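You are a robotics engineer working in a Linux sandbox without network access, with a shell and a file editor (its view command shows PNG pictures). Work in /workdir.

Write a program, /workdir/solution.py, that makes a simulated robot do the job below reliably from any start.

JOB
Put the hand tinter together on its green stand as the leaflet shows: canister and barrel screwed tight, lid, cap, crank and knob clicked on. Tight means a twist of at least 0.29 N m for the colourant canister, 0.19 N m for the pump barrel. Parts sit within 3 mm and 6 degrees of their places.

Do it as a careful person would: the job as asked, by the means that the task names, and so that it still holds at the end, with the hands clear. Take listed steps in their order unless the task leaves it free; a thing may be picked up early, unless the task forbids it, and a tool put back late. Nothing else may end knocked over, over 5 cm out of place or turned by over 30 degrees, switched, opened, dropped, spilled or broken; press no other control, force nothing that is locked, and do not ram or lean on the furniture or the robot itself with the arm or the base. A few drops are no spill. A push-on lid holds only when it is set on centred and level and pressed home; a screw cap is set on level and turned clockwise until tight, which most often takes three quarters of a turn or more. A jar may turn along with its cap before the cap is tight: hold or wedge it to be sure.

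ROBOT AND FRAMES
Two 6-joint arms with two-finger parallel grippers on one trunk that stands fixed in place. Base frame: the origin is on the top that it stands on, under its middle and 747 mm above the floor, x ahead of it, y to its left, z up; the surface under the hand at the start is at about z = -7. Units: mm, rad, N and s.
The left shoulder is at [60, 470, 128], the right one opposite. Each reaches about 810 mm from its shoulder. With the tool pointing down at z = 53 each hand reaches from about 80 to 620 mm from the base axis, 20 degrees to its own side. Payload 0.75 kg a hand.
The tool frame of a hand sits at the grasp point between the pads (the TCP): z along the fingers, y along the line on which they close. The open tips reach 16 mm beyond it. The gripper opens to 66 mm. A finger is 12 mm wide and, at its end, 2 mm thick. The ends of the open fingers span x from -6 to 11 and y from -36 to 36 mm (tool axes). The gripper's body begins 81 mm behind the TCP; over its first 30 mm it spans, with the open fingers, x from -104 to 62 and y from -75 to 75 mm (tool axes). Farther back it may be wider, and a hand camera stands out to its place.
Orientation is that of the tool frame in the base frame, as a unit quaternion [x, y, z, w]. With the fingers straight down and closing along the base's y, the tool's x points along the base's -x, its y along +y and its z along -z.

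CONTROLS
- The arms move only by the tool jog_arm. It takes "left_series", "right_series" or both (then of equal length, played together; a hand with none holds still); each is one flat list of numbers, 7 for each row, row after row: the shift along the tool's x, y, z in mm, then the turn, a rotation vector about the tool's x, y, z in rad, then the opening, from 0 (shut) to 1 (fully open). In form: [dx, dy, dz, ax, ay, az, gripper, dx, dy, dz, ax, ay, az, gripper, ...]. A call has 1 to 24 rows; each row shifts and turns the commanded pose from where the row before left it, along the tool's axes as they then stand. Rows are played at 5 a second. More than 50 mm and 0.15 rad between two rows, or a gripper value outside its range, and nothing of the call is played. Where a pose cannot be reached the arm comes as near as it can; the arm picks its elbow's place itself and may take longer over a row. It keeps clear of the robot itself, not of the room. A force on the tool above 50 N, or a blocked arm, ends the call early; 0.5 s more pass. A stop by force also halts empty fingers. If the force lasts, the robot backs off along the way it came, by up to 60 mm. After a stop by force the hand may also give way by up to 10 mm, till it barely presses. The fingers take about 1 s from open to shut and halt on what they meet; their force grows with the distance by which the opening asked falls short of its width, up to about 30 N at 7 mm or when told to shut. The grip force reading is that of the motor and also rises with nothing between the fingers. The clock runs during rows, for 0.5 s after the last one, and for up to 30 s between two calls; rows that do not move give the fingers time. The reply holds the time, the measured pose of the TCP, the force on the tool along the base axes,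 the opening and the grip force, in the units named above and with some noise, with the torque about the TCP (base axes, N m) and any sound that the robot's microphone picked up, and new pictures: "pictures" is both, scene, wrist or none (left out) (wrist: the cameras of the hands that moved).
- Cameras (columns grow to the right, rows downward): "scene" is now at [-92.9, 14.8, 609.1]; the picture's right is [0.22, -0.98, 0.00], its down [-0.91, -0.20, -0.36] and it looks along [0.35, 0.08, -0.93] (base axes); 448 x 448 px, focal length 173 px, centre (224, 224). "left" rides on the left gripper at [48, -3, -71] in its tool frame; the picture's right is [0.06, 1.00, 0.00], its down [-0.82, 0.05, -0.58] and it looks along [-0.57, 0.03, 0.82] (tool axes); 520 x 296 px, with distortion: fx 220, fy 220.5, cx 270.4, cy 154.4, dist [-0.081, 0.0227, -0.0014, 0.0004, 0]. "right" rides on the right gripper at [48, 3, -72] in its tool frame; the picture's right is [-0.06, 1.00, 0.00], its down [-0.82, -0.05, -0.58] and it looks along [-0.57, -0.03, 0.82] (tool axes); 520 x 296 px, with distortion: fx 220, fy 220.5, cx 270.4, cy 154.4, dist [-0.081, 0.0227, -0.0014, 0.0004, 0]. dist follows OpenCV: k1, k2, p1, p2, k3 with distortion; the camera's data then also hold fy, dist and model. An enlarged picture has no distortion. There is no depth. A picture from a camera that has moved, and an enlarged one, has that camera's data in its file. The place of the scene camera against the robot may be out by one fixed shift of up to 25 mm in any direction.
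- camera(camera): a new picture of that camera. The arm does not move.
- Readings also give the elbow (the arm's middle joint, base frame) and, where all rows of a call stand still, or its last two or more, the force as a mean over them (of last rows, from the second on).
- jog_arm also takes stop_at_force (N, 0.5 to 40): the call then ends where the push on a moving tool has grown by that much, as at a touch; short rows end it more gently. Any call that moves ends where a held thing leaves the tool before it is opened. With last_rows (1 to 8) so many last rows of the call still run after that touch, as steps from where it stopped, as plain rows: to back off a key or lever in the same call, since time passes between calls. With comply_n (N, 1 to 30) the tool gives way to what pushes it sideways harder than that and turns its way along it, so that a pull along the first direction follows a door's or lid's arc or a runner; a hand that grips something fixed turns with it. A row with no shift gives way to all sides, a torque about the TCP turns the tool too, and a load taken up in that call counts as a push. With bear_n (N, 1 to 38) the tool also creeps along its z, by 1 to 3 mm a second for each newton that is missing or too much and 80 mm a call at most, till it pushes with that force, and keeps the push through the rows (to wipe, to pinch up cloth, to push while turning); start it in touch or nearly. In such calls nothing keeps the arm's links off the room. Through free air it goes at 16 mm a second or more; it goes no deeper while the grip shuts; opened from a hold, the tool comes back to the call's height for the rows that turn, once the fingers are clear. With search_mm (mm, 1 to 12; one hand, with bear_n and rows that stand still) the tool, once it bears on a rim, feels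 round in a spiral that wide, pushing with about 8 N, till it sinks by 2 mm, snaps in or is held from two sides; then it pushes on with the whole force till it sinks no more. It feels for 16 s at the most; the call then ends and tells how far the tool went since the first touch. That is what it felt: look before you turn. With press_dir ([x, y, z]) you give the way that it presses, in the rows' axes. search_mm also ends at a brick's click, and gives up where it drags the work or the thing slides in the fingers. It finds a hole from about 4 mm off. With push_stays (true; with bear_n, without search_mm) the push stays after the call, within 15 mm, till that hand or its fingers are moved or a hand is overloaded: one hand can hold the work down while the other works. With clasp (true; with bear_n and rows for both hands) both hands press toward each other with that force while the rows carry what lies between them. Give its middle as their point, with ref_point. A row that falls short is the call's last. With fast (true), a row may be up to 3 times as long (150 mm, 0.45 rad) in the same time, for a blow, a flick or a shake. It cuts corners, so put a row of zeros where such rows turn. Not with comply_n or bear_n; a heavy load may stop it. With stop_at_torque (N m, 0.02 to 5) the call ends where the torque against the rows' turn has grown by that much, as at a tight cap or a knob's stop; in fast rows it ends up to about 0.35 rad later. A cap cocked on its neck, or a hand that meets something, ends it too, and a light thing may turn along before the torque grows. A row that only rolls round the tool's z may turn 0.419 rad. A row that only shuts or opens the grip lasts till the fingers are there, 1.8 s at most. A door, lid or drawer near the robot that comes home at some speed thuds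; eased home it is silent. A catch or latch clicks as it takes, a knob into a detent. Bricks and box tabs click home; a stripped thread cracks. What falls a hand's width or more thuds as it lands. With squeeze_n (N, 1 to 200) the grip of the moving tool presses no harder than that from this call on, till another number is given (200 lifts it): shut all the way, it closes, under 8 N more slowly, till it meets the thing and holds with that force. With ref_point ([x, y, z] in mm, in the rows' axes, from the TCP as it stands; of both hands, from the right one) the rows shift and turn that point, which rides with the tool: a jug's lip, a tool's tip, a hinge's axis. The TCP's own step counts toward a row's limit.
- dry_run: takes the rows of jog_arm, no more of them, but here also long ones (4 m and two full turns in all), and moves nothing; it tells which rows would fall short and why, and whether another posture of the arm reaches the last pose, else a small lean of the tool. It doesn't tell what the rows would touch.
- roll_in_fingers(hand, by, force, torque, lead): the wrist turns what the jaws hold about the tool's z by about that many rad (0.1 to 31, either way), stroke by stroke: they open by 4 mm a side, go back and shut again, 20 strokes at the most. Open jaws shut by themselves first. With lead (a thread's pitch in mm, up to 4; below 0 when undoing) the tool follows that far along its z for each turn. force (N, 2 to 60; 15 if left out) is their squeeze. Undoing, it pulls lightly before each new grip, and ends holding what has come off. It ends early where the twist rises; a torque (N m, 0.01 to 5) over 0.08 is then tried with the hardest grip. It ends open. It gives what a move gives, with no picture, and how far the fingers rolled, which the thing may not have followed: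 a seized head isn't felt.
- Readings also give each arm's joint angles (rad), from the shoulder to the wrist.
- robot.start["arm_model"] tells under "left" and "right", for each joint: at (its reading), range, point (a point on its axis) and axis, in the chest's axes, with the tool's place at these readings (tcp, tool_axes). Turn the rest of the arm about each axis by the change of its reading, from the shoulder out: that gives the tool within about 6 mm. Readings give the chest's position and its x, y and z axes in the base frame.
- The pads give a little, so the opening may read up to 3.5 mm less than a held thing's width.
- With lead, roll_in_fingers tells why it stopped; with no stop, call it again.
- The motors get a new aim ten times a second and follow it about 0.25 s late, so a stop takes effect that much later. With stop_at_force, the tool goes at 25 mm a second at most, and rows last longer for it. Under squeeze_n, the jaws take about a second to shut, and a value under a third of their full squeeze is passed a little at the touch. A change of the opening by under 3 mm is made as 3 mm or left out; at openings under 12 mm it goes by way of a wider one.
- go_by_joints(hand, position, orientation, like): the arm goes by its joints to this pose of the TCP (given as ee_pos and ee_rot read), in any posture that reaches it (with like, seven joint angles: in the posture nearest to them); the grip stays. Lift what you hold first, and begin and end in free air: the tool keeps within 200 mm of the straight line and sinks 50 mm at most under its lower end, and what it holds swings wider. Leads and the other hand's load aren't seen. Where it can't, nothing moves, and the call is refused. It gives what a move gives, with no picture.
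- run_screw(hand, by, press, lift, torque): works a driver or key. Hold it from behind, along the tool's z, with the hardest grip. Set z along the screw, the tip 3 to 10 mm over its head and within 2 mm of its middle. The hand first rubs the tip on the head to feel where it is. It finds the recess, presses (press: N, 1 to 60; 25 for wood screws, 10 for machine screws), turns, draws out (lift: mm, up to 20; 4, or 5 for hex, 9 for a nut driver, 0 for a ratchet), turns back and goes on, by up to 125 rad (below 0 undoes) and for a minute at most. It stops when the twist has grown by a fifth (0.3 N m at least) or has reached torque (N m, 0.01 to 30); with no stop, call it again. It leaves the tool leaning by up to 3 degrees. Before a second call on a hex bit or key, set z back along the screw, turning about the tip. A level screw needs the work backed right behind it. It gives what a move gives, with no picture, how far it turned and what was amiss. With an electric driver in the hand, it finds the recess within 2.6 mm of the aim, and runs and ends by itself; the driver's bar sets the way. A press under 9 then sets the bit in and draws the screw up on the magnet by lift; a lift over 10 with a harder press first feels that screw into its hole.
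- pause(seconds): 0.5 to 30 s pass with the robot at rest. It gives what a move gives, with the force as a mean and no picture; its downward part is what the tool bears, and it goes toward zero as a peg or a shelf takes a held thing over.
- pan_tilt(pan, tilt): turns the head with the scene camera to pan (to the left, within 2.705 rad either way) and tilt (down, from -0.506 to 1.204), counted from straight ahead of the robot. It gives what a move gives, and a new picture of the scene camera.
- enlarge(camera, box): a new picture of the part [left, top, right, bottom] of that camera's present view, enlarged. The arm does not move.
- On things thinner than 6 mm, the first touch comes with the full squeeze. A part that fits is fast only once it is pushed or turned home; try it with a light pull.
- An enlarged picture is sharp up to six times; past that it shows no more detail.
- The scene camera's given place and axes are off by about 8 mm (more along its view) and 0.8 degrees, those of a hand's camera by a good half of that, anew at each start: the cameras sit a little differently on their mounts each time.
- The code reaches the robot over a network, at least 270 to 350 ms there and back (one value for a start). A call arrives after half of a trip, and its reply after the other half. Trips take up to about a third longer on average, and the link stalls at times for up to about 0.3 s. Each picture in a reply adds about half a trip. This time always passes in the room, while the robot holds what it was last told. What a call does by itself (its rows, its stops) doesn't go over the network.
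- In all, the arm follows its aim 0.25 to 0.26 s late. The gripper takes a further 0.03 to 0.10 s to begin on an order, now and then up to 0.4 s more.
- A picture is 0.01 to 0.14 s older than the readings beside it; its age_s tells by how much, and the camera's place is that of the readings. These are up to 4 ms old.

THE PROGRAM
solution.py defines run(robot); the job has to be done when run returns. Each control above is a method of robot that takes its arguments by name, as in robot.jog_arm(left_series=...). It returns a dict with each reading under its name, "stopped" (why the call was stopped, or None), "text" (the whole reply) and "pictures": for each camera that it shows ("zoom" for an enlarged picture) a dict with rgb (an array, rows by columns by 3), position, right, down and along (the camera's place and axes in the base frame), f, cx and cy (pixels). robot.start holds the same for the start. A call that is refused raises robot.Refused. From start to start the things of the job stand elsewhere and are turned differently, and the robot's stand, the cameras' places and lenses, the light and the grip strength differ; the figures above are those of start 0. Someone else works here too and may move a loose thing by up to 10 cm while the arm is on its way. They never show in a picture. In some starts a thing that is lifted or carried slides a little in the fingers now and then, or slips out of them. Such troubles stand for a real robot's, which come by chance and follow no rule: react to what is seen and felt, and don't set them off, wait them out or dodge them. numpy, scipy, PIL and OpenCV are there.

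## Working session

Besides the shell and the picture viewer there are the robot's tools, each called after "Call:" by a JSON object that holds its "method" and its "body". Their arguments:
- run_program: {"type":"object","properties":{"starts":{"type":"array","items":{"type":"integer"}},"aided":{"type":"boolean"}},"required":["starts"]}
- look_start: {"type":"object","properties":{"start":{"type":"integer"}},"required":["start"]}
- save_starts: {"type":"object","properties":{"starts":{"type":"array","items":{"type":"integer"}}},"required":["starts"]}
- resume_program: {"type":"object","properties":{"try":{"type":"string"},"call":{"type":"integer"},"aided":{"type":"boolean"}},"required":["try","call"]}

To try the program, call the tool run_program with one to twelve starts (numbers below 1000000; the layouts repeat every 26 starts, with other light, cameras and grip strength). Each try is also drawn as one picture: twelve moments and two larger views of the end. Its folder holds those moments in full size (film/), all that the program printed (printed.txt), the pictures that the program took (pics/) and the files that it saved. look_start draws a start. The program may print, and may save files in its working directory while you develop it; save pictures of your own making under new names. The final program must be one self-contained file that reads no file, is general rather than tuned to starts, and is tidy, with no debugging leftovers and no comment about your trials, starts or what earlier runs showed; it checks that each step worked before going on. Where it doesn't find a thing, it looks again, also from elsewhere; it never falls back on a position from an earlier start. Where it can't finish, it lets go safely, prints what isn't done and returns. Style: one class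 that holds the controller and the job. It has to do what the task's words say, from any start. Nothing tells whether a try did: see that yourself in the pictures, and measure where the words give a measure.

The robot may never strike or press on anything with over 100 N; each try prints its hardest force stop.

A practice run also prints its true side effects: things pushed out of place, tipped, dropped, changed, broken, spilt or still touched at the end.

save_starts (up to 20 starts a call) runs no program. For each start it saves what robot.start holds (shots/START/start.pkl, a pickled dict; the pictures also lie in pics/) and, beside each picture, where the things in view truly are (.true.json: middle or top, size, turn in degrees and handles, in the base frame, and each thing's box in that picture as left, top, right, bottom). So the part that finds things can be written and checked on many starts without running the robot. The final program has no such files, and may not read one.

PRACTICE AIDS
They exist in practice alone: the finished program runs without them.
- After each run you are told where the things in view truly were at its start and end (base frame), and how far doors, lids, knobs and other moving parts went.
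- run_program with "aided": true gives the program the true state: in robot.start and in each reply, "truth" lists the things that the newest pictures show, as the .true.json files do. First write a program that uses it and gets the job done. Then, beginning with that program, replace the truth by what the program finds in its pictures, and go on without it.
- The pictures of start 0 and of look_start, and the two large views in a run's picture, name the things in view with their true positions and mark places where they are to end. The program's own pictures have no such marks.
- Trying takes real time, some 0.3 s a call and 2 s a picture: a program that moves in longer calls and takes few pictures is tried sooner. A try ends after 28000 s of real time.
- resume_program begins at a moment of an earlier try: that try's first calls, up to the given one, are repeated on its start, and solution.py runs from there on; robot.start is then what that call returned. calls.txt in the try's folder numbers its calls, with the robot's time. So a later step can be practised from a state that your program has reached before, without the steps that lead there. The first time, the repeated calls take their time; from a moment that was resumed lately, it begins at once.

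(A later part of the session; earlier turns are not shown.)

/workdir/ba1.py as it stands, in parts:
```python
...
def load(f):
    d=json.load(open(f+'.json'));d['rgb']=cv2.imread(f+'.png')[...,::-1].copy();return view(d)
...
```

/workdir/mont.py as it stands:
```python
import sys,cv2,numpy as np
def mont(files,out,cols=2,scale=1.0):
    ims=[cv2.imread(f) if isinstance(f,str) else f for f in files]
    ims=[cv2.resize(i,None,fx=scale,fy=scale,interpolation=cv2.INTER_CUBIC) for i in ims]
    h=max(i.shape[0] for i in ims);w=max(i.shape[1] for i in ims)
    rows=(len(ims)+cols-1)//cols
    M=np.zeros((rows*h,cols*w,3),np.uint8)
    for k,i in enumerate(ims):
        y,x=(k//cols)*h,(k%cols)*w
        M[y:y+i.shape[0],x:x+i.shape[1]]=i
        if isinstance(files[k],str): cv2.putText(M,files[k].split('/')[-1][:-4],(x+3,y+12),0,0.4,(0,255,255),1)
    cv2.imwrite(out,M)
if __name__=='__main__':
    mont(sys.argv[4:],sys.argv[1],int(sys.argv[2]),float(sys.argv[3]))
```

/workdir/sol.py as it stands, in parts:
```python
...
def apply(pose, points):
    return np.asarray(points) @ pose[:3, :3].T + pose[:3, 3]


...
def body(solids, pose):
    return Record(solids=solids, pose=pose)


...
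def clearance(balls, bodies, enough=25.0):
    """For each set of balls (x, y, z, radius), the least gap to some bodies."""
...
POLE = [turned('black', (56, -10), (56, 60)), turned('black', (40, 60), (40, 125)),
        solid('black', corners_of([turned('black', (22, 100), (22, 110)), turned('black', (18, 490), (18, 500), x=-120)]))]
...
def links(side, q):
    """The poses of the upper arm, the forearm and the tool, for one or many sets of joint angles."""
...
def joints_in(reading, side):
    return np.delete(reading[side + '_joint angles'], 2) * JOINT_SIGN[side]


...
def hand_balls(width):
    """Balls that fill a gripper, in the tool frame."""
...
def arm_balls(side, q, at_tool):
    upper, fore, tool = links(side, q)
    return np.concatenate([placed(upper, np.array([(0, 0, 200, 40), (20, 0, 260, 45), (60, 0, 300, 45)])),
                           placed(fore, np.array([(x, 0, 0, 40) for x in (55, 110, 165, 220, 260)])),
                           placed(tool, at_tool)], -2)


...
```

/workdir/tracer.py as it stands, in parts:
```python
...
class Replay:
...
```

```bash
cd /workdir && cat tracer.py && cat wrapper.py && cat ed.py && cat exp1.py && cat tr.sh bad.sh rd.py cmdq.py
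```

```text
import sys,pickle,time,os,traceback,glob
sys.path.insert(0,'/workdir')
import sol
from sol import *
from vis import draw,NAMES
np.set_printoptions(precision=1,suppress=True,linewidth=220)
class Log:
    def __init__(s,robot):
        s.r=robot;s.log=[('start',{},s.pack(robot.start))];s.Refused=robot.Refused;s.start=robot.start;s.truth={}
    def pack(s,r): return {**r,'pictures':{k:{**p,'rgb':cv2.imencode('.png',p['rgb'],[cv2.IMWRITE_PNG_COMPRESSION,1])[1]} for k,p in r.get('pictures',{}).items()}}
    def __getattr__(s,n):
        def f(**k):
            try: r=getattr(s.r,n)(**k)
            except s.Refused as e: s.log.append((n,k,{'refused':str(e)}));raise
            s.log.append((n,k,s.pack(r)))
            for t in r.get('truth',[]): s.truth[t['name']]=t
            heard=[l for l in r['text'].split('\n') if l.startswith('heard') or 'short' in l or 'first touch' in l]
            if r['stopped'] or heard:
                h='right' if 'right_series' in k else 'left'
                print('      #%d'%(len(s.log)-1),(r['stopped'] or '').split('): ')[-1].split(';')[0][:60],*[x[:150] for x in heard],'F',r.get(h+'_wrist_force'),'Tz',r.get(h+'_wrist_torque',[0])[-1],'w',r.get(h+'_width'),{a:b for a,b in k.items() if a in('bear_n',)} or '')
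            return r
        return f
class End(BaseException): pass
class Replay:
    class Refused(Exception): pass
    def __init__(s,run,upto=10**9):
        s.L=pickle.load(open(glob.glob(f'/workdir/runs/{run}/log.pkl')[0],'rb'));s.i=0;s.start=s.un(s.L[0][2]);s.upto=upto
    def un(s,r): return {**r,'pictures':{k:{**p,'rgb':cv2.imdecode(p['rgb'],1)} for k,p in r.get('pictures',{}).items()}}
    def __getattr__(s,n):
        def f(**k):
            s.i+=1
            if s.i>=min(len(s.L),s.upto) or s.L[s.i][0]!=n: raise End((s.i,n))
            if 'refused' in s.L[s.i][2]: raise s.Refused(s.L[s.i][2]['refused'])
            return s.un(s.L[s.i][2])
        return f
def six(T): e=untwist(T);return '%s %s'%(e[:3],e[3:]/DEG)
def slim(o):
    if isinstance(o,Record) and hasattr(o,'matches'): return Record(**{k:v for k,v in vars(o).items() if k!='matches'})
    if isinstance(o,dict): return {k:slim(v) for k,v in o.items()}
    if isinstance(o,list) and o and hasattr(o[0],'pose'): return [slim(v) for v in o]
    return o
KNOWN={**{id(v):k for k,v in SHAPES.items()},id(STAND):'STAND',id(RACK):'RACK',id(LEAFLET):'LEAFLET',id(POLE):'POLE',id(ARM_FOOT):'ARM_FOOT'}
class Pk(pickle.Pickler):
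    def persistent_id(s,o): return KNOWN.get(id(o))
class Un(pickle.Unpickler):
    def persistent_load(s,k): return SHAPES.get(k) or getattr(sol,k)
import io
def dumps(o): b=io.BytesIO();Pk(b).dump(o);return b.getvalue()
def loads(b): return Un(io.BytesIO(b)).load()
class T(Assembler):
    out='.'
    def __init__(s,r): super().__init__(r);s.states=[]
    def n(s): return len(s.robot.log)-1
    def keep(s,what,*a): s.states.append((s.n(),what,a,dumps({k:slim(v) for k,v in vars(s).items() if k not in('robot','states','reading')})))
    def say(s,*a): print('%4d t%.0f'%(s.n(),s.reading['time']),*a,flush=True)
    def pic(s,tag,view,things):
        im=draw(view,things,1,others=False);cv2.putText(im,'%d %s'%(s.n(),tag),(3,14),0,.5,(0,0,255));cv2.imwrite('%s/v%04d_%s.jpg'%(s.out,s.n(),tag),im)
    def calibrate(s,side,*a):
        super().calibrate(side,*a);e=s.errors[SLOTS[side]];s.say('cal',side,len(a[1]),e[:6]/DEG,e[6:9],'stand',s.errors[30:33],round(s.errors[33]/DEG,1))
    def survey(s,view,names):
        if not names: return
        s.keep('survey',list(names));super().survey(view,names);s.say('survey',view.shot.camera,{n:round(float(getattr(s.loose[n],'rating',s.loose[n].support)),2) if n in s.loose else None for n in names})
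        s.pic('survey',view,list(s.loose.values())+s.rack)
    def look_over(s,side,name,r):
        s.keep('look_over',side,name,r);old=s.loose[name].place;super().look_over(side,name,r);f=s.loose.get(name)
        s.say('  look',name,*(['r%.2f'%getattr(f,'rating',f.support),'moved',f.place-old,'tilt %.0f'%np.degrees(np.arccos(min(1,f.pose[2,2]))),'sunk %.1f'%s.sunk(name,f.pose)] if f else ['LOST']));s.pic('look',s.v,list(s.loose.values()))
    def look_at(s,*a): T.v=super().look_at(*a);return T.v
    def plan(s,step):
        s.keep('plan',step.name);t=time.time();p=super().plan(step)
        if not p: s.say('  plan NONE')
        elif not p.direct or p.score<-15 or time.time()-t>2: s.say('  plan',p.side,'direct' if p.direct else 'via %s z%.1f'%(p.goal[:2,3],p.goal[2,2]),'%.1f %.1fs'%(p.score,time.time()-t))
        return p
    def take(s,p):
        try: super().take(p)
        finally: s.say('  take',p.side,'score %.1f slant %.0f site %.0f'%(p.score,np.degrees(np.arccos(-p.grasp[2,2].clip(-1,1))),apply(p.grasp,[3.5,0,12])[2]),'w',s.reading[p.side+'_width'],p.tool[:3,3])
    def check_load(s,side,view):
        s.keep('check_load',side);l=s.hands[side].load;old=l.pose;f=None
        try: f=super().check_load(side,view)
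        finally:
            c=apply(inv(old),[3.5,0,11]);s.say('  load',f and 'r%.2f sh%.2f'%(f.rating,f.shown),apply(l.pose,c)-[3.5,0,11],untwist(l.pose@inv(old))[3:]/DEG);s.pic('load',view,[body(l.solids,s.tool(side)@l.pose)])
    def check_base(s,step,view,others):
        f=super().check_base(step,view,others);s.say('  base s%.2f sh%.2f'%(f.support,f.shown),s.bias)
    def lower(s,side,h,e):
        r=super().lower(side,h,e);p=inv(s.on_stand(0,0))@s.tool(side)@s.hands[side].load.pose;s.say('  lower',p[:3,3],'ok' if r<e else 'HIGH','F',s.reading[side+'_wrist_force']);return r
    def settle(s,side,p,t):
        n=s.n();m=lambda:(t-apply(s.tool(side),p))[:2];a=m();super().settle(side,p,t);s.say('  settle',s.n()-n,a,m())
    def inspect(s,step,h):
        s.keep('inspect',step.name,h);F=[];b=sol.best_of
        def spy(x): F.append(b(x));return F[-1]
        sol.best_of=spy
        try: r=super().inspect(step,h)
        finally: sol.best_of=b
        f=F[-1] if F[-1].rating>F[0].rating+.15 else F[0];t=s.robot.truth.get(NAMES[step.name])
        s.say('  inspect',bool(r),'r%.2f s%.2f sh%.2f'%(f.rating,f.support,f.shown),six(inv(s.on_stand(step.x,h[0]))@f.pose),t and 'T %s yaw%.0f tilt%d foot%.0f'%(apply(inv(s.on_stand(step.x,0)),t['centre'])[:2].round(),(t['yaw']-s.errors[33]/DEG+180)%360-180,t['tilt'],t['foot_top_z'][0]-s.table.height) or '');s.pic('inspect',s.v,[f]);return r
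    def fit_part(s,step): s.say('STEP',step.name,'%.0fs'%(time.time()-T.t0));s.keep('step',step.name);return super().fit_part(step)
    def map_room(s,shots): super().map_room(shots);s.say('room',[(f.place[:2].round().tolist(),round(float(f.rating),2)) for f in s.furniture if hasattr(f,'place')])
    def search(s,name): s.say('search',name);s.keep('search',name);return super().search(name)
    def route(s,side,end):
        t=time.time()
        try: return super().route(side,end)
        except Mishap: s.keep('route',side,end);raise
        finally:
            if time.time()-t>1.5: s.say('  slow route %.1f'%(time.time()-t))
    def screw(s,step):
        s.keep('screw',step.name);T.rolls=[]
        try: super().screw(step)
        finally: s.say('  screw sum %.1f'%sum(r[0] for r in T.rolls),' '.join('%.1f/%.2f'%r for r in T.rolls))
    def roll(s,a,*b,**k):
        q=s.joints('left')[5];r=super().roll(a,*b,**k)
        if a>0: T.rolls.append((s.joints('left')[5]-q,s.reading['left_wrist_torque'][2]))
        return r
def state(run,n,what=None):
    S=pickle.load(open(glob.glob(f'/workdir/runs/{run}/states.pkl')[0],'rb'));x=[x for x in S if x[0]==n and what in(None,x[1])][0];return loads(x[3]),x[2]
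def go(robot,resume=None,attempts=3):
    sol.ATTEMPTS=attempts
    L=Log(robot);T.t0=time.time();out=sys.stdout;sys.stdout=open('trace.txt','w')
    if resume:
        a=T.__new__(T);st,args=state(*resume,'step');vars(a).update(st,robot=L,reading=robot.start,states=[])
        if 'left_ee_pos' not in robot.start: a.reading=L.pause(seconds=.5)
        T.get_ready=lambda s:None;sol.STEPS[:]=[x for x in STEPS if x.name not in a.mounted]
    else: a=T(L)
    try: a.run();a.say('END',a.to_do(),'%.0fs'%(time.time()-T.t0),'cpu %.0f'%time.process_time())
    except Exception: traceback.print_exc(file=sys.stdout);print('CRASH',file=out)
    finally: sys.stdout.close();sys.stdout=out;print('todo',len(a.to_do()));pickle.dump(L.log,open('log.pkl','wb'));pickle.dump(a.states,open('states.pkl','wb'))
def at(run,n,what):
    """assembler as it stood at call n, replaying the log from there"""
    R=Replay(run);L=Log(R);L.log=R.L[:n+1];R.i=n;a=T.__new__(T);st,args=state(run,n,what);T.t0=time.time();T.out='/tmp/o';os.makedirs(T.out,exist_ok=True)
    vars(a).update(st,robot=L,reading=[r for _,_,r in L.log if 'left_ee_pos' in r][-1],states=[]);return a,args
def lastview(a,n=None):
    _,k,r=a.robot.r.L[n or a.n()];return a.view_of(a.shot_of(k['camera'],a.robot.r.un(r)['pictures']['zoom']))
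import sys; sys.path.insert(0,'/workdir')
import tracer
def run(robot): tracer.go(robot)
import glob
def sub(f,a,b,n=1):
    f=glob.glob('/workdir/parts/%s_*.py'%f)[0] if len(f)==1 else f
    s=open(f).read();assert s.count(a)==1 or (n==0 and a in s),(f,a,s.count(a));open(f,'w').write(s.replace(a,b))
def meth(f,name,new):
    """replace a whole method/function"""
    import re
    f=glob.glob('/workdir/parts/%s_*.py'%f)[0] if len(f)==1 else f
    s=open(f).read();m=re.search(r'^( *)def %s\(.*\n(?:(?:\1 +.*)?\n)*'%name,s,re.M);assert m,name
    tail=m.group(0)[len(m.group(0).rstrip('\n')):];open(f,'w').write(s[:m.start()]+(new.strip('\n')+tail if new else '')+s[m.end():])
from tracer import *
def run(robot):
    L=Log(robot);a=Assembler(L);rng=np.random.default_rng(1);side='left';D=[]
    def absol(c):
        P=forward(side,c);a.reading=L.go_by_joints(hand=side,position=P[:3,3].tolist(),orientation=Rotation.from_matrix(P[:3,:3]).as_quat().tolist(),like=np.insert(c*JOINT_SIGN[side],2,0).tolist())
    def cmd(c0,c,n):
        P=[forward(side,c0+(c-c0)*k/n) for k in range(n+1)];a.jog(side,[untwist(inv(x)@y) for x,y in zip(P,P[1:])])
    q=inverse(side,shift(250,200,330)@pointing(0));c=q-lag(q,0);absol(c)
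    q=inverse(side,shift(230,90,250)@pointing(0));c=q-lag(q,0);absol(c);t=a.reading['time'];absol(c);print(a.reading['time']-t)
    for j in range(5):
        for k in range(30):
            q=joints_in(a.reading,side);d=rng.choice([-1,1])*rng.uniform(2,8)/1e3;w=np.zeros(6);w[j]=np.sign(d);n=1 if k%2 else 4
            c1=q+d*np.eye(6)[j]-lag(q,w);cmd(c,c1,n);c=c1;D.append((j,d,n,q,c,joints_in(a.reading,side),a.reading['left_ee_pos']))
    pickle.dump(D,open('exp.pkl','wb'))
#!/bin/bash
# tr.sh run from to
awk -v a=${2:-0} -v b=${3:-99999} '{if ($1 ~ /^[0-9]+$/) n=$1; else if ($1 ~ /^#[0-9]+$/) n=substr($1,2)+0; if (n>=a && n<=b) print}' /workdir/runs/$1/trace.txt | sed 's/the force on the tool changed by as much as was asked/FS/; s/the left tool went since the first touch/went/; s/  */ /g'| cut -c1-190
#!/bin/bash
# only the unusual lines
/workdir/tr.sh "$@" | grep -v -E "^ #.* FS| base |survey| room | plan (left|right) |settle [0-7] |STEP|look [a-z]* r(1\.|0\.[789])[0-9]* moved \[ ?-?[0-3]\.[0-9]? +-?[0-3]\.[0-9]? +-?[0-3]\.|inspect True|load r(1\.|0\.[89])[0-9]* sh[0-9.]* \[ ?-?0\.[0-9]? +-?0\.[0-9]? +-?[01]\.[0-9]? ?\] \[ ?-?[0-2]\.[0-9]? +-?[0-2]\.| lower .* ok |heard: snap" | awk '{if ($3=="take") {t=$0} else {if (t!="" && $0 !~ /^ /) print t; t=""; print}}' | cut -c1-140
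import sys,pickle,glob,numpy as np
run=sys.argv[1];a,b=int(sys.argv[2]),int(sys.argv[3])
L=pickle.load(open(glob.glob(f'/workdir/runs/{run}/log.pkl')[0],'rb'))
for i in range(a,min(b+1,len(L))):
    n,k,r=L[i]
    if 'left_ee_pos' not in r: print(i,n,r.get('refused',''));continue
    h='right' if 'right_series' in k else 'left';s=np.array(k.get(h+'_series',[])).reshape(-1,7)
    print(i,n,h[0],len(s),{x:y for x,y in k.items() if 'series' not in x and x!='press_dir'},'t',r['time'],r[h+'_ee_pos'],'F',r[h+'_wrist_force'],'Tz',r[h+'_wrist_torque'][2],'w',r[h+'_width'],'g',r[h+'_gripper_force'],(r['stopped'] or '').split('): ')[-1][:28])
"""reconstruct commanded joints from a log"""
from tracer import *
def series(run,side='left'):
    L=Replay(run).L;q=joints_in(L[0][2],side);C=forward(side,q-lag(q,0));out=[]
    for i,(n,k,r) in enumerate(L):
        if n!='jog_arm' or side+'_series' not in k or 'refused' in r: continue
        rows=np.array(k[side+'_series']).reshape(-1,7);c0=inverse(side,C);q0=q;path=[c0]
        for row in rows: C=C@twist(row[:6]);path.append(inverse(side,C))
        q=joints_in(r,side);reset=bool(r['stopped']) or 'bear_n' in k
        if reset: C=forward(side,q)
        out.append(Record(i=i,q=q,q0=q0,c=inverse(side,C),c0=c0,reset=reset,r=r,k=k,n=len(rows),path=np.array(path)))
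    return out
if __name__=='__main__':
    np.set_printoptions(formatter={'float':lambda x:'%5.0f'%x})
    for s in series(sys.argv[1]):
        if int(sys.argv[2])<=s.i<=int(sys.argv[3]): print(s.i,s.n,'dc',(s.c-s.c0)*1e3,'dq',(s.q-s.q0)*1e3,'e',(s.q-s.c-lag(s.q,0))*1e3,s.r['left_ee_pos'],'R' if s.reset else '');q=s.q
    print(q/DEG)
```

```bash
cd /workdir && for s in 0 1 3 4 8 10; do echo "== $s"; ./tr.sh 037_start$s | grep -E "STEP|lower|went" | awk '{ if ($3=="STEP") printf "\n%s:", $4; else if ($3=="lower") {gsub(/.*lower /,""); gsub(/ F .*/,""); printf " %s", $0} else printf " SEARCH"}' | cut -c1-260; echo; done
```

```text
== 0

seal: [-39.6 -0.2 86.9] ok
seal:
seal: [-40.7 -0.3 87.1] ok

== 1

seal:
seal: [-40.1 0.2 87.5] ok
canister: [-39.4 1.2 84.2] ok
paddle:
paddle:
paddle: [-40.4 0.6 95.1] ok
lid: [-39.5 -0.2 177.5] ok
crank: [-39.2 -0.7 197.1] ok
valve: [45. -1.5 74. ] ok
barrel: [ 26.8 177.9 -0.2] ok
barrel: [45.9 -0.6 75.9] ok
plunger:
plunger: [ 44.2 0.9 164.4] HIGH SEARCH [ 43.7 2.4 113.5] ok
plunger:

== 3

seal: [-40.4 0. 87.1] ok
canister:
canister: [-39.9 1.2 86.2] ok
paddle: [-40.5 -0.1 96. ] ok
lid: [-40. -0.6 179.1] ok
crank:
crank:
crank: [-38.8 -0.3 197.9] ok
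valve: [44.7 0.6 71.5] ok
barrel: [ 9.5 153. -0.5] ok [44.4 0.7 76.7] ok
plunger: [ 43.6 1.3 155.4] HIGH SEARCH [ 44.3 0.9 144.6] ok
plunger: [ 42.9 -2.3 164.9] HIGH SEARCH [ 51.3 -2.3 158.6] HIGH [ 47.1 0.1 163.5] HIGH SEARCH [ 44.1 9.5 163.7] HIGH [ 43.8 0.1 163.9] HIGH SEARCH [ 57.2 -7.7 157.4] HIGH
plunger:

== 4

seal: [-40.2 0.6 87.9] ok
canister: [-39.7 0.2 90.3] HIGH SEARCH [-39.4 0.3 86.1] ok
paddle: [-38.4 -0.8 96.2] ok
lid: [-39.6 0.7 181.4] HIGH SEARCH [-39.8 -0.3 177.5] ok
crank: [-38.8 0.5 197.1] ok
valve: [45.8 -0.2 74.9] ok
barrel: [45.5 -0. 73.3] ok
plunger:
plunger: [ 43.7 0.8 174.9] HIGH SEARCH [ 45.2 0.8 172.9] HIGH [ 43.1 1.1 165.5] HIGH SEARCH [ 47.1 4.4 163.5] HIGH [ 39.5 2.7 164. ] HIGH SEARCH [ 32.3 4.3 162.1] HIGH
plunger: [ -3.2 166.9 2.7] HIGH [ 45.2 -0.5 161.7] HIGH SEARCH [ 48.5 1.7 156.8] HIGH [ 46.2 -0.2 164. ] HIGH SEARCH [ 50.4 -0.8 162.9] HIGH [ 42.6 1.9 164.1] HIGH SEARCH [ 47. 3.2 163. ] HIGH

== 8

seal: [-40.2 -0. 86.2] ok
canister: [-39.8 0.7 85.1] ok
paddle: [-41.2 3.9 163.6] HIGH SEARCH [-41.8 11.6 159.9] HIGH
paddle: [-154. 149.5 5.6] ok [-40.9 0.8 91. ] ok
lid: [-39.8 -0.3 178.3] ok
crank:
crank:
crank:

== 10

seal: [-40.5 0.1 85.1] ok
canister: [-39.9 0.8 84.8] ok
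canister:
canister:
```

```bash
cd /workdir && for s in 1 3 4; do echo "== $s"; n=$(grep "STEP plunger" runs/037_start$s/trace.txt | head -1 | awk '{print $1}'); ./tr.sh 037_start$s $n | grep -E "take|load|lower|inspect|plunger:" | head -14 | cut -c1-130; done; ls runs/037_start4/ | grep load | tail -9
```

```text
== 1
 688 t1344 inspect True r1.49 s0.92 sh1.00 [ 0.2 -0.1 0.2] [0.1 0.2 0.4] T [-1. 4.] yaw-31 tilt0 foot71
 701 t1371 take left score -4.5 slant 15 site 82 w 25.8 [272.6 -92.3 93.1]
plunger: the fingers met something
 717 t1406 take left score -3.4 slant 15 site 82 w 10.6 [270.9 -98. 97.9]
 720 t1412 load r0.93 sh0.91 [-0.3 0.2 -0.1] [ 0.2 0.3 -0.2]
 733 t1428 lower [ 44.2 0.9 164.4] HIGH F [-0.7, 4.1, -3.0]
 736 t1441 lower [ 43.7 2.4 113.5] ok F [-1.3, 3.6, -3.0]
 739 t1445 inspect False r0.65 s0.46 sh0.59 [ 1. -0.2 52.6] [-1.1 0.3 0.9] T [-1. 6.] yaw87 tilt2 foot108
 742 t1450 inspect False r0.21 s0.63 sh0.33 [-0.2 -0.3 -0.2] [-0.7 0.4 1.1] T [-1. 5.] yaw87 tilt2 foot108
plunger: it does not sit on its place
 746 t1457 inspect False r0.39 s0.67 sh0.32 [ 0.2 -0.4 0.4] [-0.8 -0. 0.4] T [-1. 6.] yaw87 tilt2 foot108
plunger: there is no free way
== 3
 657 t1268 inspect True r1.48 s0.92 sh1.00 [0.5 0.2 1.1] [-0.3 0.1 -0.1] T [-3. -3.] yaw0 tilt0 foot71
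 672 t1305 take left score -4.8 slant 30 site 82 w 10.9 [ 325.7 -113.9 90.6]
 675 t1310 load r1.01 sh0.87 [-0.1 1. 0. ] [ 0.8 1.2 -1.1]
 690 t1330 lower [ 43.6 1.3 155.4] HIGH F [-0.1, 2.5, -1.0]
 692 t1350 lower [ 44.3 0.9 144.6] ok F [-2.6, -4.9, 12.2]
 696 t1354 inspect False r1.21 s0.85 sh0.58 [-0.1 0.1 54.8] [ 0.9 -0.9 0.9] T [-3. -5.] yaw46 tilt2 foot147
 700 t1361 inspect False r0.96 s0.79 sh0.47 [-0.2 0.2 54.7] [ 0.4 0.4 -0.5] T [-3. -5.] yaw46 tilt2 foot147
plunger: it does not sit on its place
 704 t1366 inspect False r0.87 s0.77 sh0.48 [-0.4 -0.2 54.7] [-0.2 0.8 0.1] T [-3. -5.] yaw46 tilt2 foot147
 717 t1391 take left score -1.9 slant 0 site 82 w 10.9 [236.5 68.4 241.8]
 719 t1392 load r1.05 sh0.91 [-0.1 -0.1 6.6] [ 1. 1.4 -0.1]
 728 t1406 lower [ 42.9 -2.3 164.9] HIGH F [0.2, 0.3, 0.8]
 730 t1421 lower [ 51.3 -2.3 158.6] HIGH F [-1.2, 4.4, -5.0]
 733 t1424 load r0.80 sh0.92 [ 0.6 0.1 -0.1] [-0.4 -1.3 0. ]
== 4
 747 t1242 inspect True r1.22 s0.93 sh1.00 [ 0.5 -0. -0.3] [ 0.1 0.3 -0.3] T [-2. -1.] yaw77 tilt0 foot68
 758 t1268 take left score -4.3 slant 15 site 82 w 25.5 [318.5 -47.6 104. ]
plunger: the fingers met something
 773 t1297 take left score -4.0 slant 15 site 82 w 10.6 [314.3 -53.1 103.9]
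 776 t1303 load r0.91 sh0.90 [-0.6 0.2 -0.1] [ 0.9 -0.3 -0.6]
 784 t1313 lower [ 43.7 0.8 174.9] HIGH F [1.4, -6.1, 10.0]
 786 t1331 lower [ 45.2 0.8 172.9] HIGH F [-1.4, 5.0, -3.3]
 789 t1334 load r0.84 sh0.90 [0.8 0.2 7.6] [-1.2 -0.6 0.6]
 798 t1346 lower [ 43.1 1.1 165.5] HIGH F [-0.3, 1.6, 0.8]
 800 t1365 lower [ 47.1 4.4 163.5] HIGH F [-0.4, 3.8, -2.7]
 803 t1368 load r0.90 sh0.88 [-0.6 -0.2 -0.1] [-0.5 0.2 0.2]
 818 t1387 lower [ 39.5 2.7 164. ] HIGH F [-1.0, 3.2, -1.9]
 820 t1406 lower [ 32.3 4.3 162.1] HIGH F [0.2, -4.5, 11.2]
plunger: it does not go in
v0300_load.jpg
v0332_load.jpg
v0776_load.jpg
v0789_load.jpg
v0803_load.jpg
v0890_load.jpg
v0915_load.jpg
v0928_load.jpg
v0941_load.jpg
```

```bash
cd /workdir && python3 mont.py /tmp/m.jpg 2 1 runs/037_start4/v0776_load.jpg runs/037_start4/v0789_load.jpg runs/037_start1/v0720_load.jpg runs/037_start3/v0675_load.jpg; python3 rd.py 037_start3 684 694;  python3 rd.py 037_start1 729 738
```

```text
684 jog_arm l 1 {} t 1321.6 [235.4, 70.9, 257.2] F [-0.7, -0.7, -0.4] Tz -0.07 w 10.9 g 33.4 
685 jog_arm l 1 {} t 1322.6 [235.3, 72.3, 256.9] F [-0.6, -0.4, 0.2] Tz -0.05 w 10.9 g 33.2 
686 jog_arm l 1 {} t 1323.7 [235.5, 71.0, 255.8] F [0.2, -2.7, 1.1] Tz -0.03 w 10.9 g 33.3 
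687 jog_arm l 1 {} t 1324.8 [235.5, 71.1, 255.4] F [0.9, -1.1, -0.1] Tz -0.08 w 10.9 g 32.9 
688 jog_arm l 3 {'stop_at_force': 7.0} t 1326.3 [236.0, 72.9, 252.7] F [0.8, -4.2, 5.2] Tz 0.0 w 10.9 g 32.8 
689 jog_arm l 6 {'stop_at_force': 7.0} t 1328.4 [236.2, 73.3, 247.7] F [-0.1, 2.7, -4.2] Tz 0.0 w 10.9 g 32.9 the force on the tool change
690 jog_arm l 3 {'stop_at_force': 7.0} t 1330.2 [236.3, 72.8, 247.7] F [-0.1, 2.5, -1.0] Tz -0.04 w 10.9 g 33.5 the force on the tool change
691 jog_arm l 2 {'bear_n': 6, 'search_mm': 4} t 1347.9 [233.8, 74.3, 243.1] F [-2.4, -2.6, 8.0] Tz 0.13 w 10.9 g 32.9 
692 jog_arm l 3 {'stop_at_force': 7.0} t 1349.5 [234.9, 74.3, 236.8] F [-2.6, -4.9, 12.2] Tz -0.01 w 10.9 g 33.0 
693 jog_arm l 1 {} t 1350.5 [235.5, 74.4, 236.9] F [-2.1, 2.5, -0.8] Tz -0.08 w 10.9 g 32.8 
694 jog_arm l 1 {} t 1352.2 [235.6, 75.3, 236.9] F [0.3, 1.8, -1.0] Tz -0.02 w 25.8 g 0.1 
729 jog_arm l 1 {} t 1423.5 [182.1, 80.3, 253.3] F [-0.4, -0.5, 2.8] Tz 0.07 w 10.6 g 33.0 
730 jog_arm l 1 {} t 1424.5 [182.4, 80.5, 253.1] F [-0.6, 1.3, 2.0] Tz 0.04 w 10.6 g 33.1 
731 jog_arm l 1 {} t 1425.6 [182.6, 80.3, 252.5] F [0.3, 0.8, 5.0] Tz 0.05 w 10.6 g 33.0 
732 jog_arm l 1 {} t 1426.6 [182.6, 80.3, 252.5] F [-0.4, 1.3, 3.4] Tz 0.03 w 10.6 g 32.9 
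733 jog_arm l 3 {'stop_at_force': 7.0} t 1428.1 [182.5, 81.6, 252.7] F [-0.7, 4.1, -3.0] Tz 0.0 w 10.6 g 32.7 the force on the tool change
734 jog_arm l 2 {'bear_n': 6, 'search_mm': 4} t 1436.7 [183.4, 80.6, 207.6] F [0.2, 1.2, -1.0] Tz 0.0 w 11.0 g 32.9 it sank and bears again, or 
735 jog_arm l 3 {'stop_at_force': 7.0} t 1438.3 [183.9, 78.2, 202.4] F [0.2, 0.0, 6.2] Tz 0.03 w 10.6 g 32.9 
736 jog_arm l 5 {'stop_at_force': 7.0} t 1440.7 [184.1, 79.6, 201.7] F [-1.3, 3.6, -3.0] Tz -0.04 w 10.6 g 32.9 the force on the tool change
737 jog_arm l 1 {} t 1442.3 [184.2, 80.1, 201.8] F [-0.6, 2.5, -0.8] Tz 0.0 w 25.8 g 0.0 
738 jog_arm l 7 {} t 1444.6 [172.9, 70.9, 244.4] F [-0.9, 4.7, -2.2] Tz 0.06 w 25.8 g 0.1 
```

View /tmp/m.jpg

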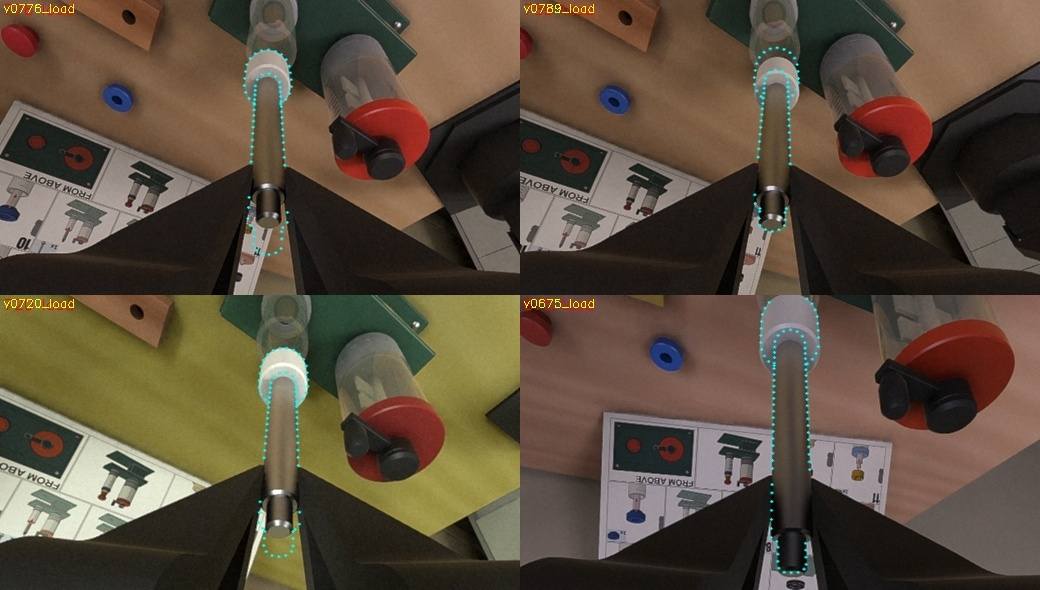

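```bash
cd /workdir && python3 cmdq.py 037_start3 678 700 | cut -c1-175; python3 - <<'E'
import pickle
L=pickle.load(open('/workdir/runs/037_start3/log.pkl','rb'))
print(L[689][2]['text'][:700]);print(L[691][2]['text'][:300]); print([l for l in L[691][2]['text'].split('\n') if not l.startswith(('left_','right_'))])
E
```

```text
678 2 dc [    5     0    25    -9   -13    -5] dq [    5    -3    32     0   -17    -7] e [  -10     6   -26     6    15    -3] [234.8, 72.2, 264.0] 
679 1 dc [    0    22     8    -2    -8    -5] dq [    2     0     8    -7   -11    -5] e [   -8   -17   -26     1    12    -3] [234.4, 71.8, 260.7] 
680 1 dc [    0     0     0     7    -0     0] dq [    2     0     0     0     0     0] e [   -6   -17   -26    -6    12    -3] [235.4, 71.9, 259.9] 
681 1 dc [   -0     0     0    -9    17    -0] dq [    0     3     4     3    14    -2] e [   -6   -14   -22     5    10    -5] [235.1, 74.8, 258.6] 
682 1 dc [    0    -0     0    -4   -18     0] dq [    0     0     0    -8   -14     0] e [   -6   -14   -22     2    13    -5] [234.6, 71.6, 257.1] 
683 1 dc [    0     0     0    11     0     0] dq [    0     0     2     5    -5    -1] e [   -6   -14   -20    -5     8    -6] [235.4, 70.8, 257.2] 
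684 1 dc [    0     0    -0    -0     3     0] dq [    0     0     0     0     0     0] e [   -6   -14   -20    -5     5    -6] [235.4, 70.9, 257.2] 
685 1 dc [    0     0     0     0     4     0] dq [    0     0     0     0     5     0] e [   -6   -14   -20    -5     7    -6] [235.3, 72.3, 256.9] 
686 1 dc [    0     0     0    -8    -9     0] dq [    0     2     1     0    -7     0] e [   -6   -12   -19     3     9    -6] [235.5, 71.0, 255.8] 
687 1 dc [    0     0     0    -0     5     0] dq [    0     0     2     0     0     0] e [   -6   -12   -17     3     4    -6] [235.5, 71.1, 255.4] 
688 3 dc [   -4   -22    39    -1   -29   -18] dq [    0   -11    25     1   -17   -18] e [   -2    -0   -31     5    16    -6] [236.0, 72.9, 252.7] 
689 6 dc [   -2    15     1     9     1   -18] dq [    0    -1    22     4   -16   -12] e [    0   -17   -10     0    -1     0] [236.2, 73.3, 247.7] R
690 3 dc [    0     7   -10    -4     9     7] dq [    0     7   -10    -4     9     7] e [    0   -17   -10     0    -1     0] [236.3, 72.8, 247.7] R
691 2 dc [   -7   -32    59     6   -51   -23] dq [   -7   -32    59     6   -51   -23] e [    0   -16   -10    -0    -1     0] [233.8, 74.3, 243.1] R
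692 3 dc [    2     0    44     0   -33   -13] dq [    1     0    25     1   -22    -3] e [   -1   -17   -29     1    11    10] [234.9, 74.3, 236.8] 
693 1 dc [    0     0   -35    -0    11     0] dq [    6     0    -4    -8     0     0] e [    5   -17     2    -7     0    10] [235.5, 74.4, 236.9] 
694 1 dc [    0     0     0     0     0     0] dq [    0    -2     0     0     3     0] e [    5   -19     2    -7     3    10] [235.6, 75.3, 236.9] 
695 7 dc [  -53    15  -165     4   158    48] dq [  -34    21  -167     5   161    45] e [   24   -13     1    -6     6     7] [220.9, 74.3, 277.9] 
697 1 dc [    0     0     0     0     0     0] dq [    0     2    -2     0     2     0] e [   24   -11    -1    -6     8     7] [220.9, 74.2, 277.9] 
698 5 dc [  -20  -231   223   -15  -184   296] dq [  -19  -209   208   -14  -180   288] e [   26    13   -17    -5    11    -1] [209.9, 94.7, 300.4] 
699 5 dc [  -44  -231   481     8  -401   151] dq [  -42  -241   481     2  -398   157] e [   27     5   -18   -11    14     5] [184.4, 121.9, 241.9] 
[  -86   -11   107    32    68   -61]
time: 1328.4
left_ee_pos: [236.2, 73.3, 247.7]
left_ee_rot: [-0.083, 0.956, 0.055, 0.275]
left_wrist_force: [-0.1, 2.7, -4.2]
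left_wrist_torque: [-0.36, -0.22, 0.0]
left_width: 10.9
left_gripper_force: 32.9
left_joint angles: [1.401, 0.257, 0.0, 1.272, -0.569, 1.67, 1.534]
left_elbow: [81.9, 338.0, 402.9]
right_ee_pos: [226.7, -553.8, 326.9]
right_ee_rot: [0.004, 0.999, 0.045, 0.018]
right_wrist_force: [-0.6, -0.4, -0.2]
right_wrist_torque: [0.0, -0.02, 0.04]
right_width: 43.8
right_gripper_force: 0.1
right_joint angles: [-0.565, -0.499, 0.0, 1.709, 0.101, 1.948, -0.524]
right_elbow: [-17.1, -420.9, 420.1]
left joints allow a turn about the tool's z of: [4.538, -1.396]
chest position: [0.1, 
time: 1347.9
left_ee_pos: [233.8, 74.3, 243.1]
left_ee_rot: [-0.078, 0.956, 0.046, 0.279]
left_wrist_force: [-2.4, -2.6, 8.0]
left_mean force: [-0.44, 0.38, 7.55]
left_wrist_torque: [-0.13, 0.16, 0.13]
left_width: 10.9
left_gripper_force: 32.9
left_joint angles: [1.408, 0.232, 0.0, 1.321, -0.571, 1.
['time: 1347.9', "left joints allow a turn about the tool's z of: [4.538, -1.396]", 'the left tool went since the first touch: [-2.8, 2.1, -4.7]', 'chest position: [0.1, -0.1, 128.0]', 'chest axes: [[1.0, 0.0, 0.0001], [0.0, 1.0, 0.0], [-0.0001, 0.0, 1.0]]', 'head pan, tilt: [0.0, 1.201]']
```

```bash
cd /workdir && for s in 1 3 4 8 10; do grep -h "screw sum" runs/037_start$s/trace.txt | awk '{printf "%s %s n=%d:", $1,$5,NF-5; for(i=NF-4;i<=NF;i++) printf " %s",$i; print ""}'; grep -h "torque grew" runs/037_start$s/trace.txt | cut -c1-120; done; cat runs/037_start*/trace.txt | grep " look " | grep sunk | awk '{print $4, $NF}' | sort | awk '{a[$1]=a[$1]" "$2} END{for(k in a) print k, a[k]}'; ./tr.sh 037_start10 118 131; python3 cmdq.py 037_start10 124 126 | cut -c1-170
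```

```text
163 18.9 n=4: 18.9 5.8/0.07 5.8/0.10 5.8/0.06 1.5/-0.54
687 18.8 n=28: 0.7/0.09 0.7/0.04 0.7/0.08 0.7/0.26 0.2/-0.25
      #161 the torque grew by the amount asked F [0.9, -0.5, 1.1] Tz -0.54 w 54.7 
      #685 the torque grew by the amount asked F [-0.2, 0.4, 0.5] Tz -0.25 w 28.9 
166 18.9 n=4: 18.9 5.8/0.06 5.8/0.08 5.8/0.07 1.5/-0.41
656 19.0 n=22: 0.9/0.08 0.9/0.09 0.9/0.09 0.9/0.19 0.3/-0.20
      #164 the torque grew by the amount asked F [0.5, 1.3, 0.6] Tz -0.41 w 54.7 
      #654 the torque grew by the amount asked F [-1.4, 2.0, -1.5] Tz -0.2 w 28.8 
161 18.9 n=4: 18.9 5.8/0.09 5.8/0.08 5.8/0.14 1.6/-0.31
746 18.8 n=49: 0.4/0.14 0.4/0.12 0.4/0.10 0.4/0.32 0.2/-0.31
      #159 the torque grew by the amount asked F [0.2, 0.5, 0.8] Tz -0.31 w 54.7 
      #744 the torque grew by the amount asked F [0.0, 0.0, 3.5] Tz -0.31 w 28.5 
132 19.0 n=4: 19.0 5.8/0.05 5.8/0.09 5.8/0.05 1.6/-0.39
      #130 the torque grew by the amount asked F [1.2, -0.2, 0.5] Tz -0.39 w 54.5 
barrel  -0.2 -0.3 -0.3 -0.4 -0.5 -0.6 -0.8 -3.4 1.0 1.2 1.4 2.7
canister  -0.1 -0.5 -0.8 -1.3 -1.6 -1.9 -2.8 -3.4 0.9 1.1 1.5 1.9
lid  -0.4 0.0 0.3 0.4 0.6 0.7 1.0 1.7
plunger  -0.4 0.1 0.6 1.6 1.8 12.6 13.1 14.4 152.9 16.0 5.4 6.2 7.1 7.4 9.2
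crank  -0.1 -0.2 -0.2 -0.2 -0.2 -0.5 -0.7 -0.7 -0.7 -0.8 -1.1 -1.5 -1.5 -1.6 0.9
seal  -0.0 -0.1 -0.1 0.0 0.1 0.1 0.2 0.2 0.3 0.4 0.6 0.6 74.3 75.2 75.8 77.7
paddle  -0.2 -0.5 0.7 1.3 3.4 3.5 3.8 4.0 4.0 4.3 4.4 4.7 4.8 4.9
valve  -0.1 -0.2 -0.5 -0.5 -0.8 0.1 0.4
 120 t255 survey scene {'canister': 0.61, 'paddle': 0.75, 'lid': None, 'crank': 0.97, 'valve': None, 'barrel': 0.64, 'plunger': 0.89, 'cap': 1.11, 'collar': 1.03, 'knob': 1.03}
 #124 left hand out of reach, approached as far as the arm can: row 17 (row 17: the arm would meet the robot's body; short by 11.0 mm and 0.035 rad) F [2.8, 4.4, -1.3] Tz 0.02 w 65.7 
canister: the arm fell short
 126 t288 STEP canister 296s
canister: the arm fell short
Giving up: the canister could not be fitted. Not done: canister, paddle, lid, crank, valve, barrel, plunger, cap, collar, knob.
 #129 left hand out of reach, approached as far as the arm can: row 11 (row 11: joint 5 at its end (1 is at the shoulder); short by 5.0 mm and 0.0 rad) F [2.5, 2.7, -2.8] Tz 0.01 w 65.7 
 #130 left hand out of reach, approached as far as the arm can: row 5 (row 5: the arm would meet the robot's body; short by 9.0 mm and 0.017 rad) F [-4.2, -4.9, 5.0] Tz -0.01 w 65.7 
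While clearing the hands: the arm fell short
124 21 dc [  385   680  -142  1114  -917 -1000] dq [  311   583  -138   918  -756  -836] e [  -63  -118    24  -198   151   174] [-117.2, -28.9, 186.3] 
125 4 dc [    0   100    96   155   -69  -226] dq [    0    58   145   117  -110  -213] e [  -63  -159    74  -237   111   187] [-112.9, -23.5, 121.8] 
126 9 dc [ -147  -268   115  -285   208   207] dq [ -148  -194     5  -229   287   176] e [  -64   -84   -36  -181   190   156] [-136.5, 60.9, 184.7] 
[ -133    11    95    47    71   -47]
```

```bash
cd /workdir && ls runs/037_start1 | grep -v "^v0"; cat runs/037_start1/printed.txt | head; python3 - <<'E'
import pickle
L=pickle.load(open('/workdir/runs/037_start1/log.pkl','rb'))
for i in (160,161,162,163,677,678,684,685,686,687):
    n,k,r=L[i];print(i,{a:b for a,b in k.items() if 'series' not in a},len(k['left_series'])//7,r['time'],r['left_joint angles'][-1],r['left_wrist_torque'],r['left_width'],r['left_gripper_force'],r['stopped'])
print([ (t['name'],{k:v for k,v in t.items() if k not in('name','box','boxes')}) for t in L[688][2]['truth']][:4])
E
```

```text
calls.txt
film
film.png
log.pkl
pics
printed.txt
solution.py
states.pkl
trace.txt
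todo 4
160 {'squeeze_n': 22} 1 349.4 2.904 [-0.02, -0.23, -0.09] 54.3 19.2 None
161 {'stop_at_torque': 0.3625} 24 353.6 1.391 [-0.01, 0.04, -0.54] 54.7 19.8 stopped in row 17 (left hand): the torque grew by the amount asked; the commanded pose is now the measured one
162 {} 1 354.8 1.414 [-0.03, 0.03, -0.01] 66.1 0.1 None
163 {} 6 356.8 1.415 [-0.01, -0.04, -0.06] 66.1 0.1 None
677 {'stop_at_torque': 0.2375} 8 1328.8 2.22 [0.18, 0.13, 0.26] 28.5 32.6 None
678 {} 1 1330.0 2.211 [0.03, -0.02, 0.01] 41.4 0.0 None
684 {'squeeze_n': 200} 1 1338.8 2.906 [0.03, 0.05, -0.04] 28.9 33.0 None
685 {'stop_at_torque': 0.2375} 8 1340.6 2.705 [-0.05, 0.11, -0.25] 28.9 33.4 stopped in row 3 (left hand): the torque grew by the amount asked; the commanded pose is now the measured one
686 {} 1 1341.8 2.71 [-0.06, 0.01, -0.03] 41.8 0.0 None
687 {} 6 1343.9 2.714 [-0.03, -0.01, 0.01] 41.8 0.1 None
[('canister seal', {'centre': [185.0, 167.0, 69.0], 'size': [38.0, 38.0, 8.0], 'yaw': -74.0, 'tilt': 0, 'foot_top_z': [65.0, 73.0]}), ('stirring paddle', {'centre': [185.0, 167.0, 146.0], 'size': [42.0, 12.0, 113.0], 'yaw': -91.0, 'tilt': 0, 'foot_top_z': [90.0, 203.0]}), ('pump valve', {'centre': [182.0, 82.0, 78.0], 'size': [16.0, 16.0, 24.0], 'yaw': 58.0, 'tilt': 0, 'foot_top_z': [66.0, 90.0]}), ('pump plunger', {'centre': [276.0, -97.0, 52.0], 'size': [23.0, 23.0, 106.0], 'yaw': -92.0, 'tilt': 0, 'foot_top_z': [-1.0, 105.0]})]
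```

```bash
cd /workdir
python3 - <<'E'
from tracer import *
L=Replay('037_start10').L
for i in (124,125,129,130):
    q=joints_in(L[i][2],'left');b=arm_balls('left',q,hand_balls(66));u,f,t=links('left',q)
    print(i,L[i][2]['left_elbow'],'wrist',apply(t,[0,0,-200]),'tcp',t[:3,3],clearance(b[None],[body(POLE,np.eye(4))],200), 'min axis dist', (norm(b[:,:2],axis=1)-b[:,3]).min(), q)
print(L[0][2]['arm_model']['left'].keys() if 'arm_model' in L[0][2] else '', [j.get('range') for j in L[0][2]['arm_model']['left'].get('joints',[])])
E
grep -h "short by" runs/03[0-7]*/trace.txt | cut -c1-200 | head
```

```text
124 [-28.1, 343.2, 392.1] wrist [-193.9  106.4  312.7] tcp [-117.4  -28.6  186.5] [5.] min axis dist 69.42153421348527 [-2.2  0.3  1.5  0.9  1.1 -0.8]
125 [-37.1, 330.9, 382.9] wrist [-190.   112.   246.6] tcp [-112.8  -23.6  121.5] [19.7] min axis dist 66.64851178138782 [-2.2  0.4  1.7  1.   0.9 -1. ]
129 [-88.0, 329.8, 355.9] wrist [-245.2  180.4  563.4] tcp [-158.5   85.1  410.4] [59.8] min axis dist 143.38389745204032 [-2.4  0.5  0.3  0.9  2.1 -0.1]
130 [-42.0, 338.9, 385.1] wrist [-189.6  149.4  564.6] tcp [-90.3  71.9 409.2] [14.9] min axis dist 84.53982716117098 [-2.2  0.4  0.6  0.8  2.1 -0.1]
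dict_keys(['at', 'range', 'point', 'axis', 'slides', 'tcp', 'tool_axes']) []
      #124  left hand out of reach, approached as far as the arm can: row 17 (row 17: the arm would meet the robot's body; short by 11.0 mm and 0.035 rad) F [2.8, 4.4, -1.3] Tz 0.02 w 65.7 
      #129  left hand out of reach, approached as far as the arm can: row 11 (row 11: joint 5 at its end (1 is at the shoulder); short by 5.0 mm and 0.0 rad) F [2.5, 2.7, -2.8] Tz 0.01 w 65.7 
      #130  left hand out of reach, approached as far as the arm can: row 5 (row 5: the arm would meet the robot's body; short by 9.0 mm and 0.017 rad) F [-4.2, -4.9, 5.0] Tz -0.01 w 65.7 
```

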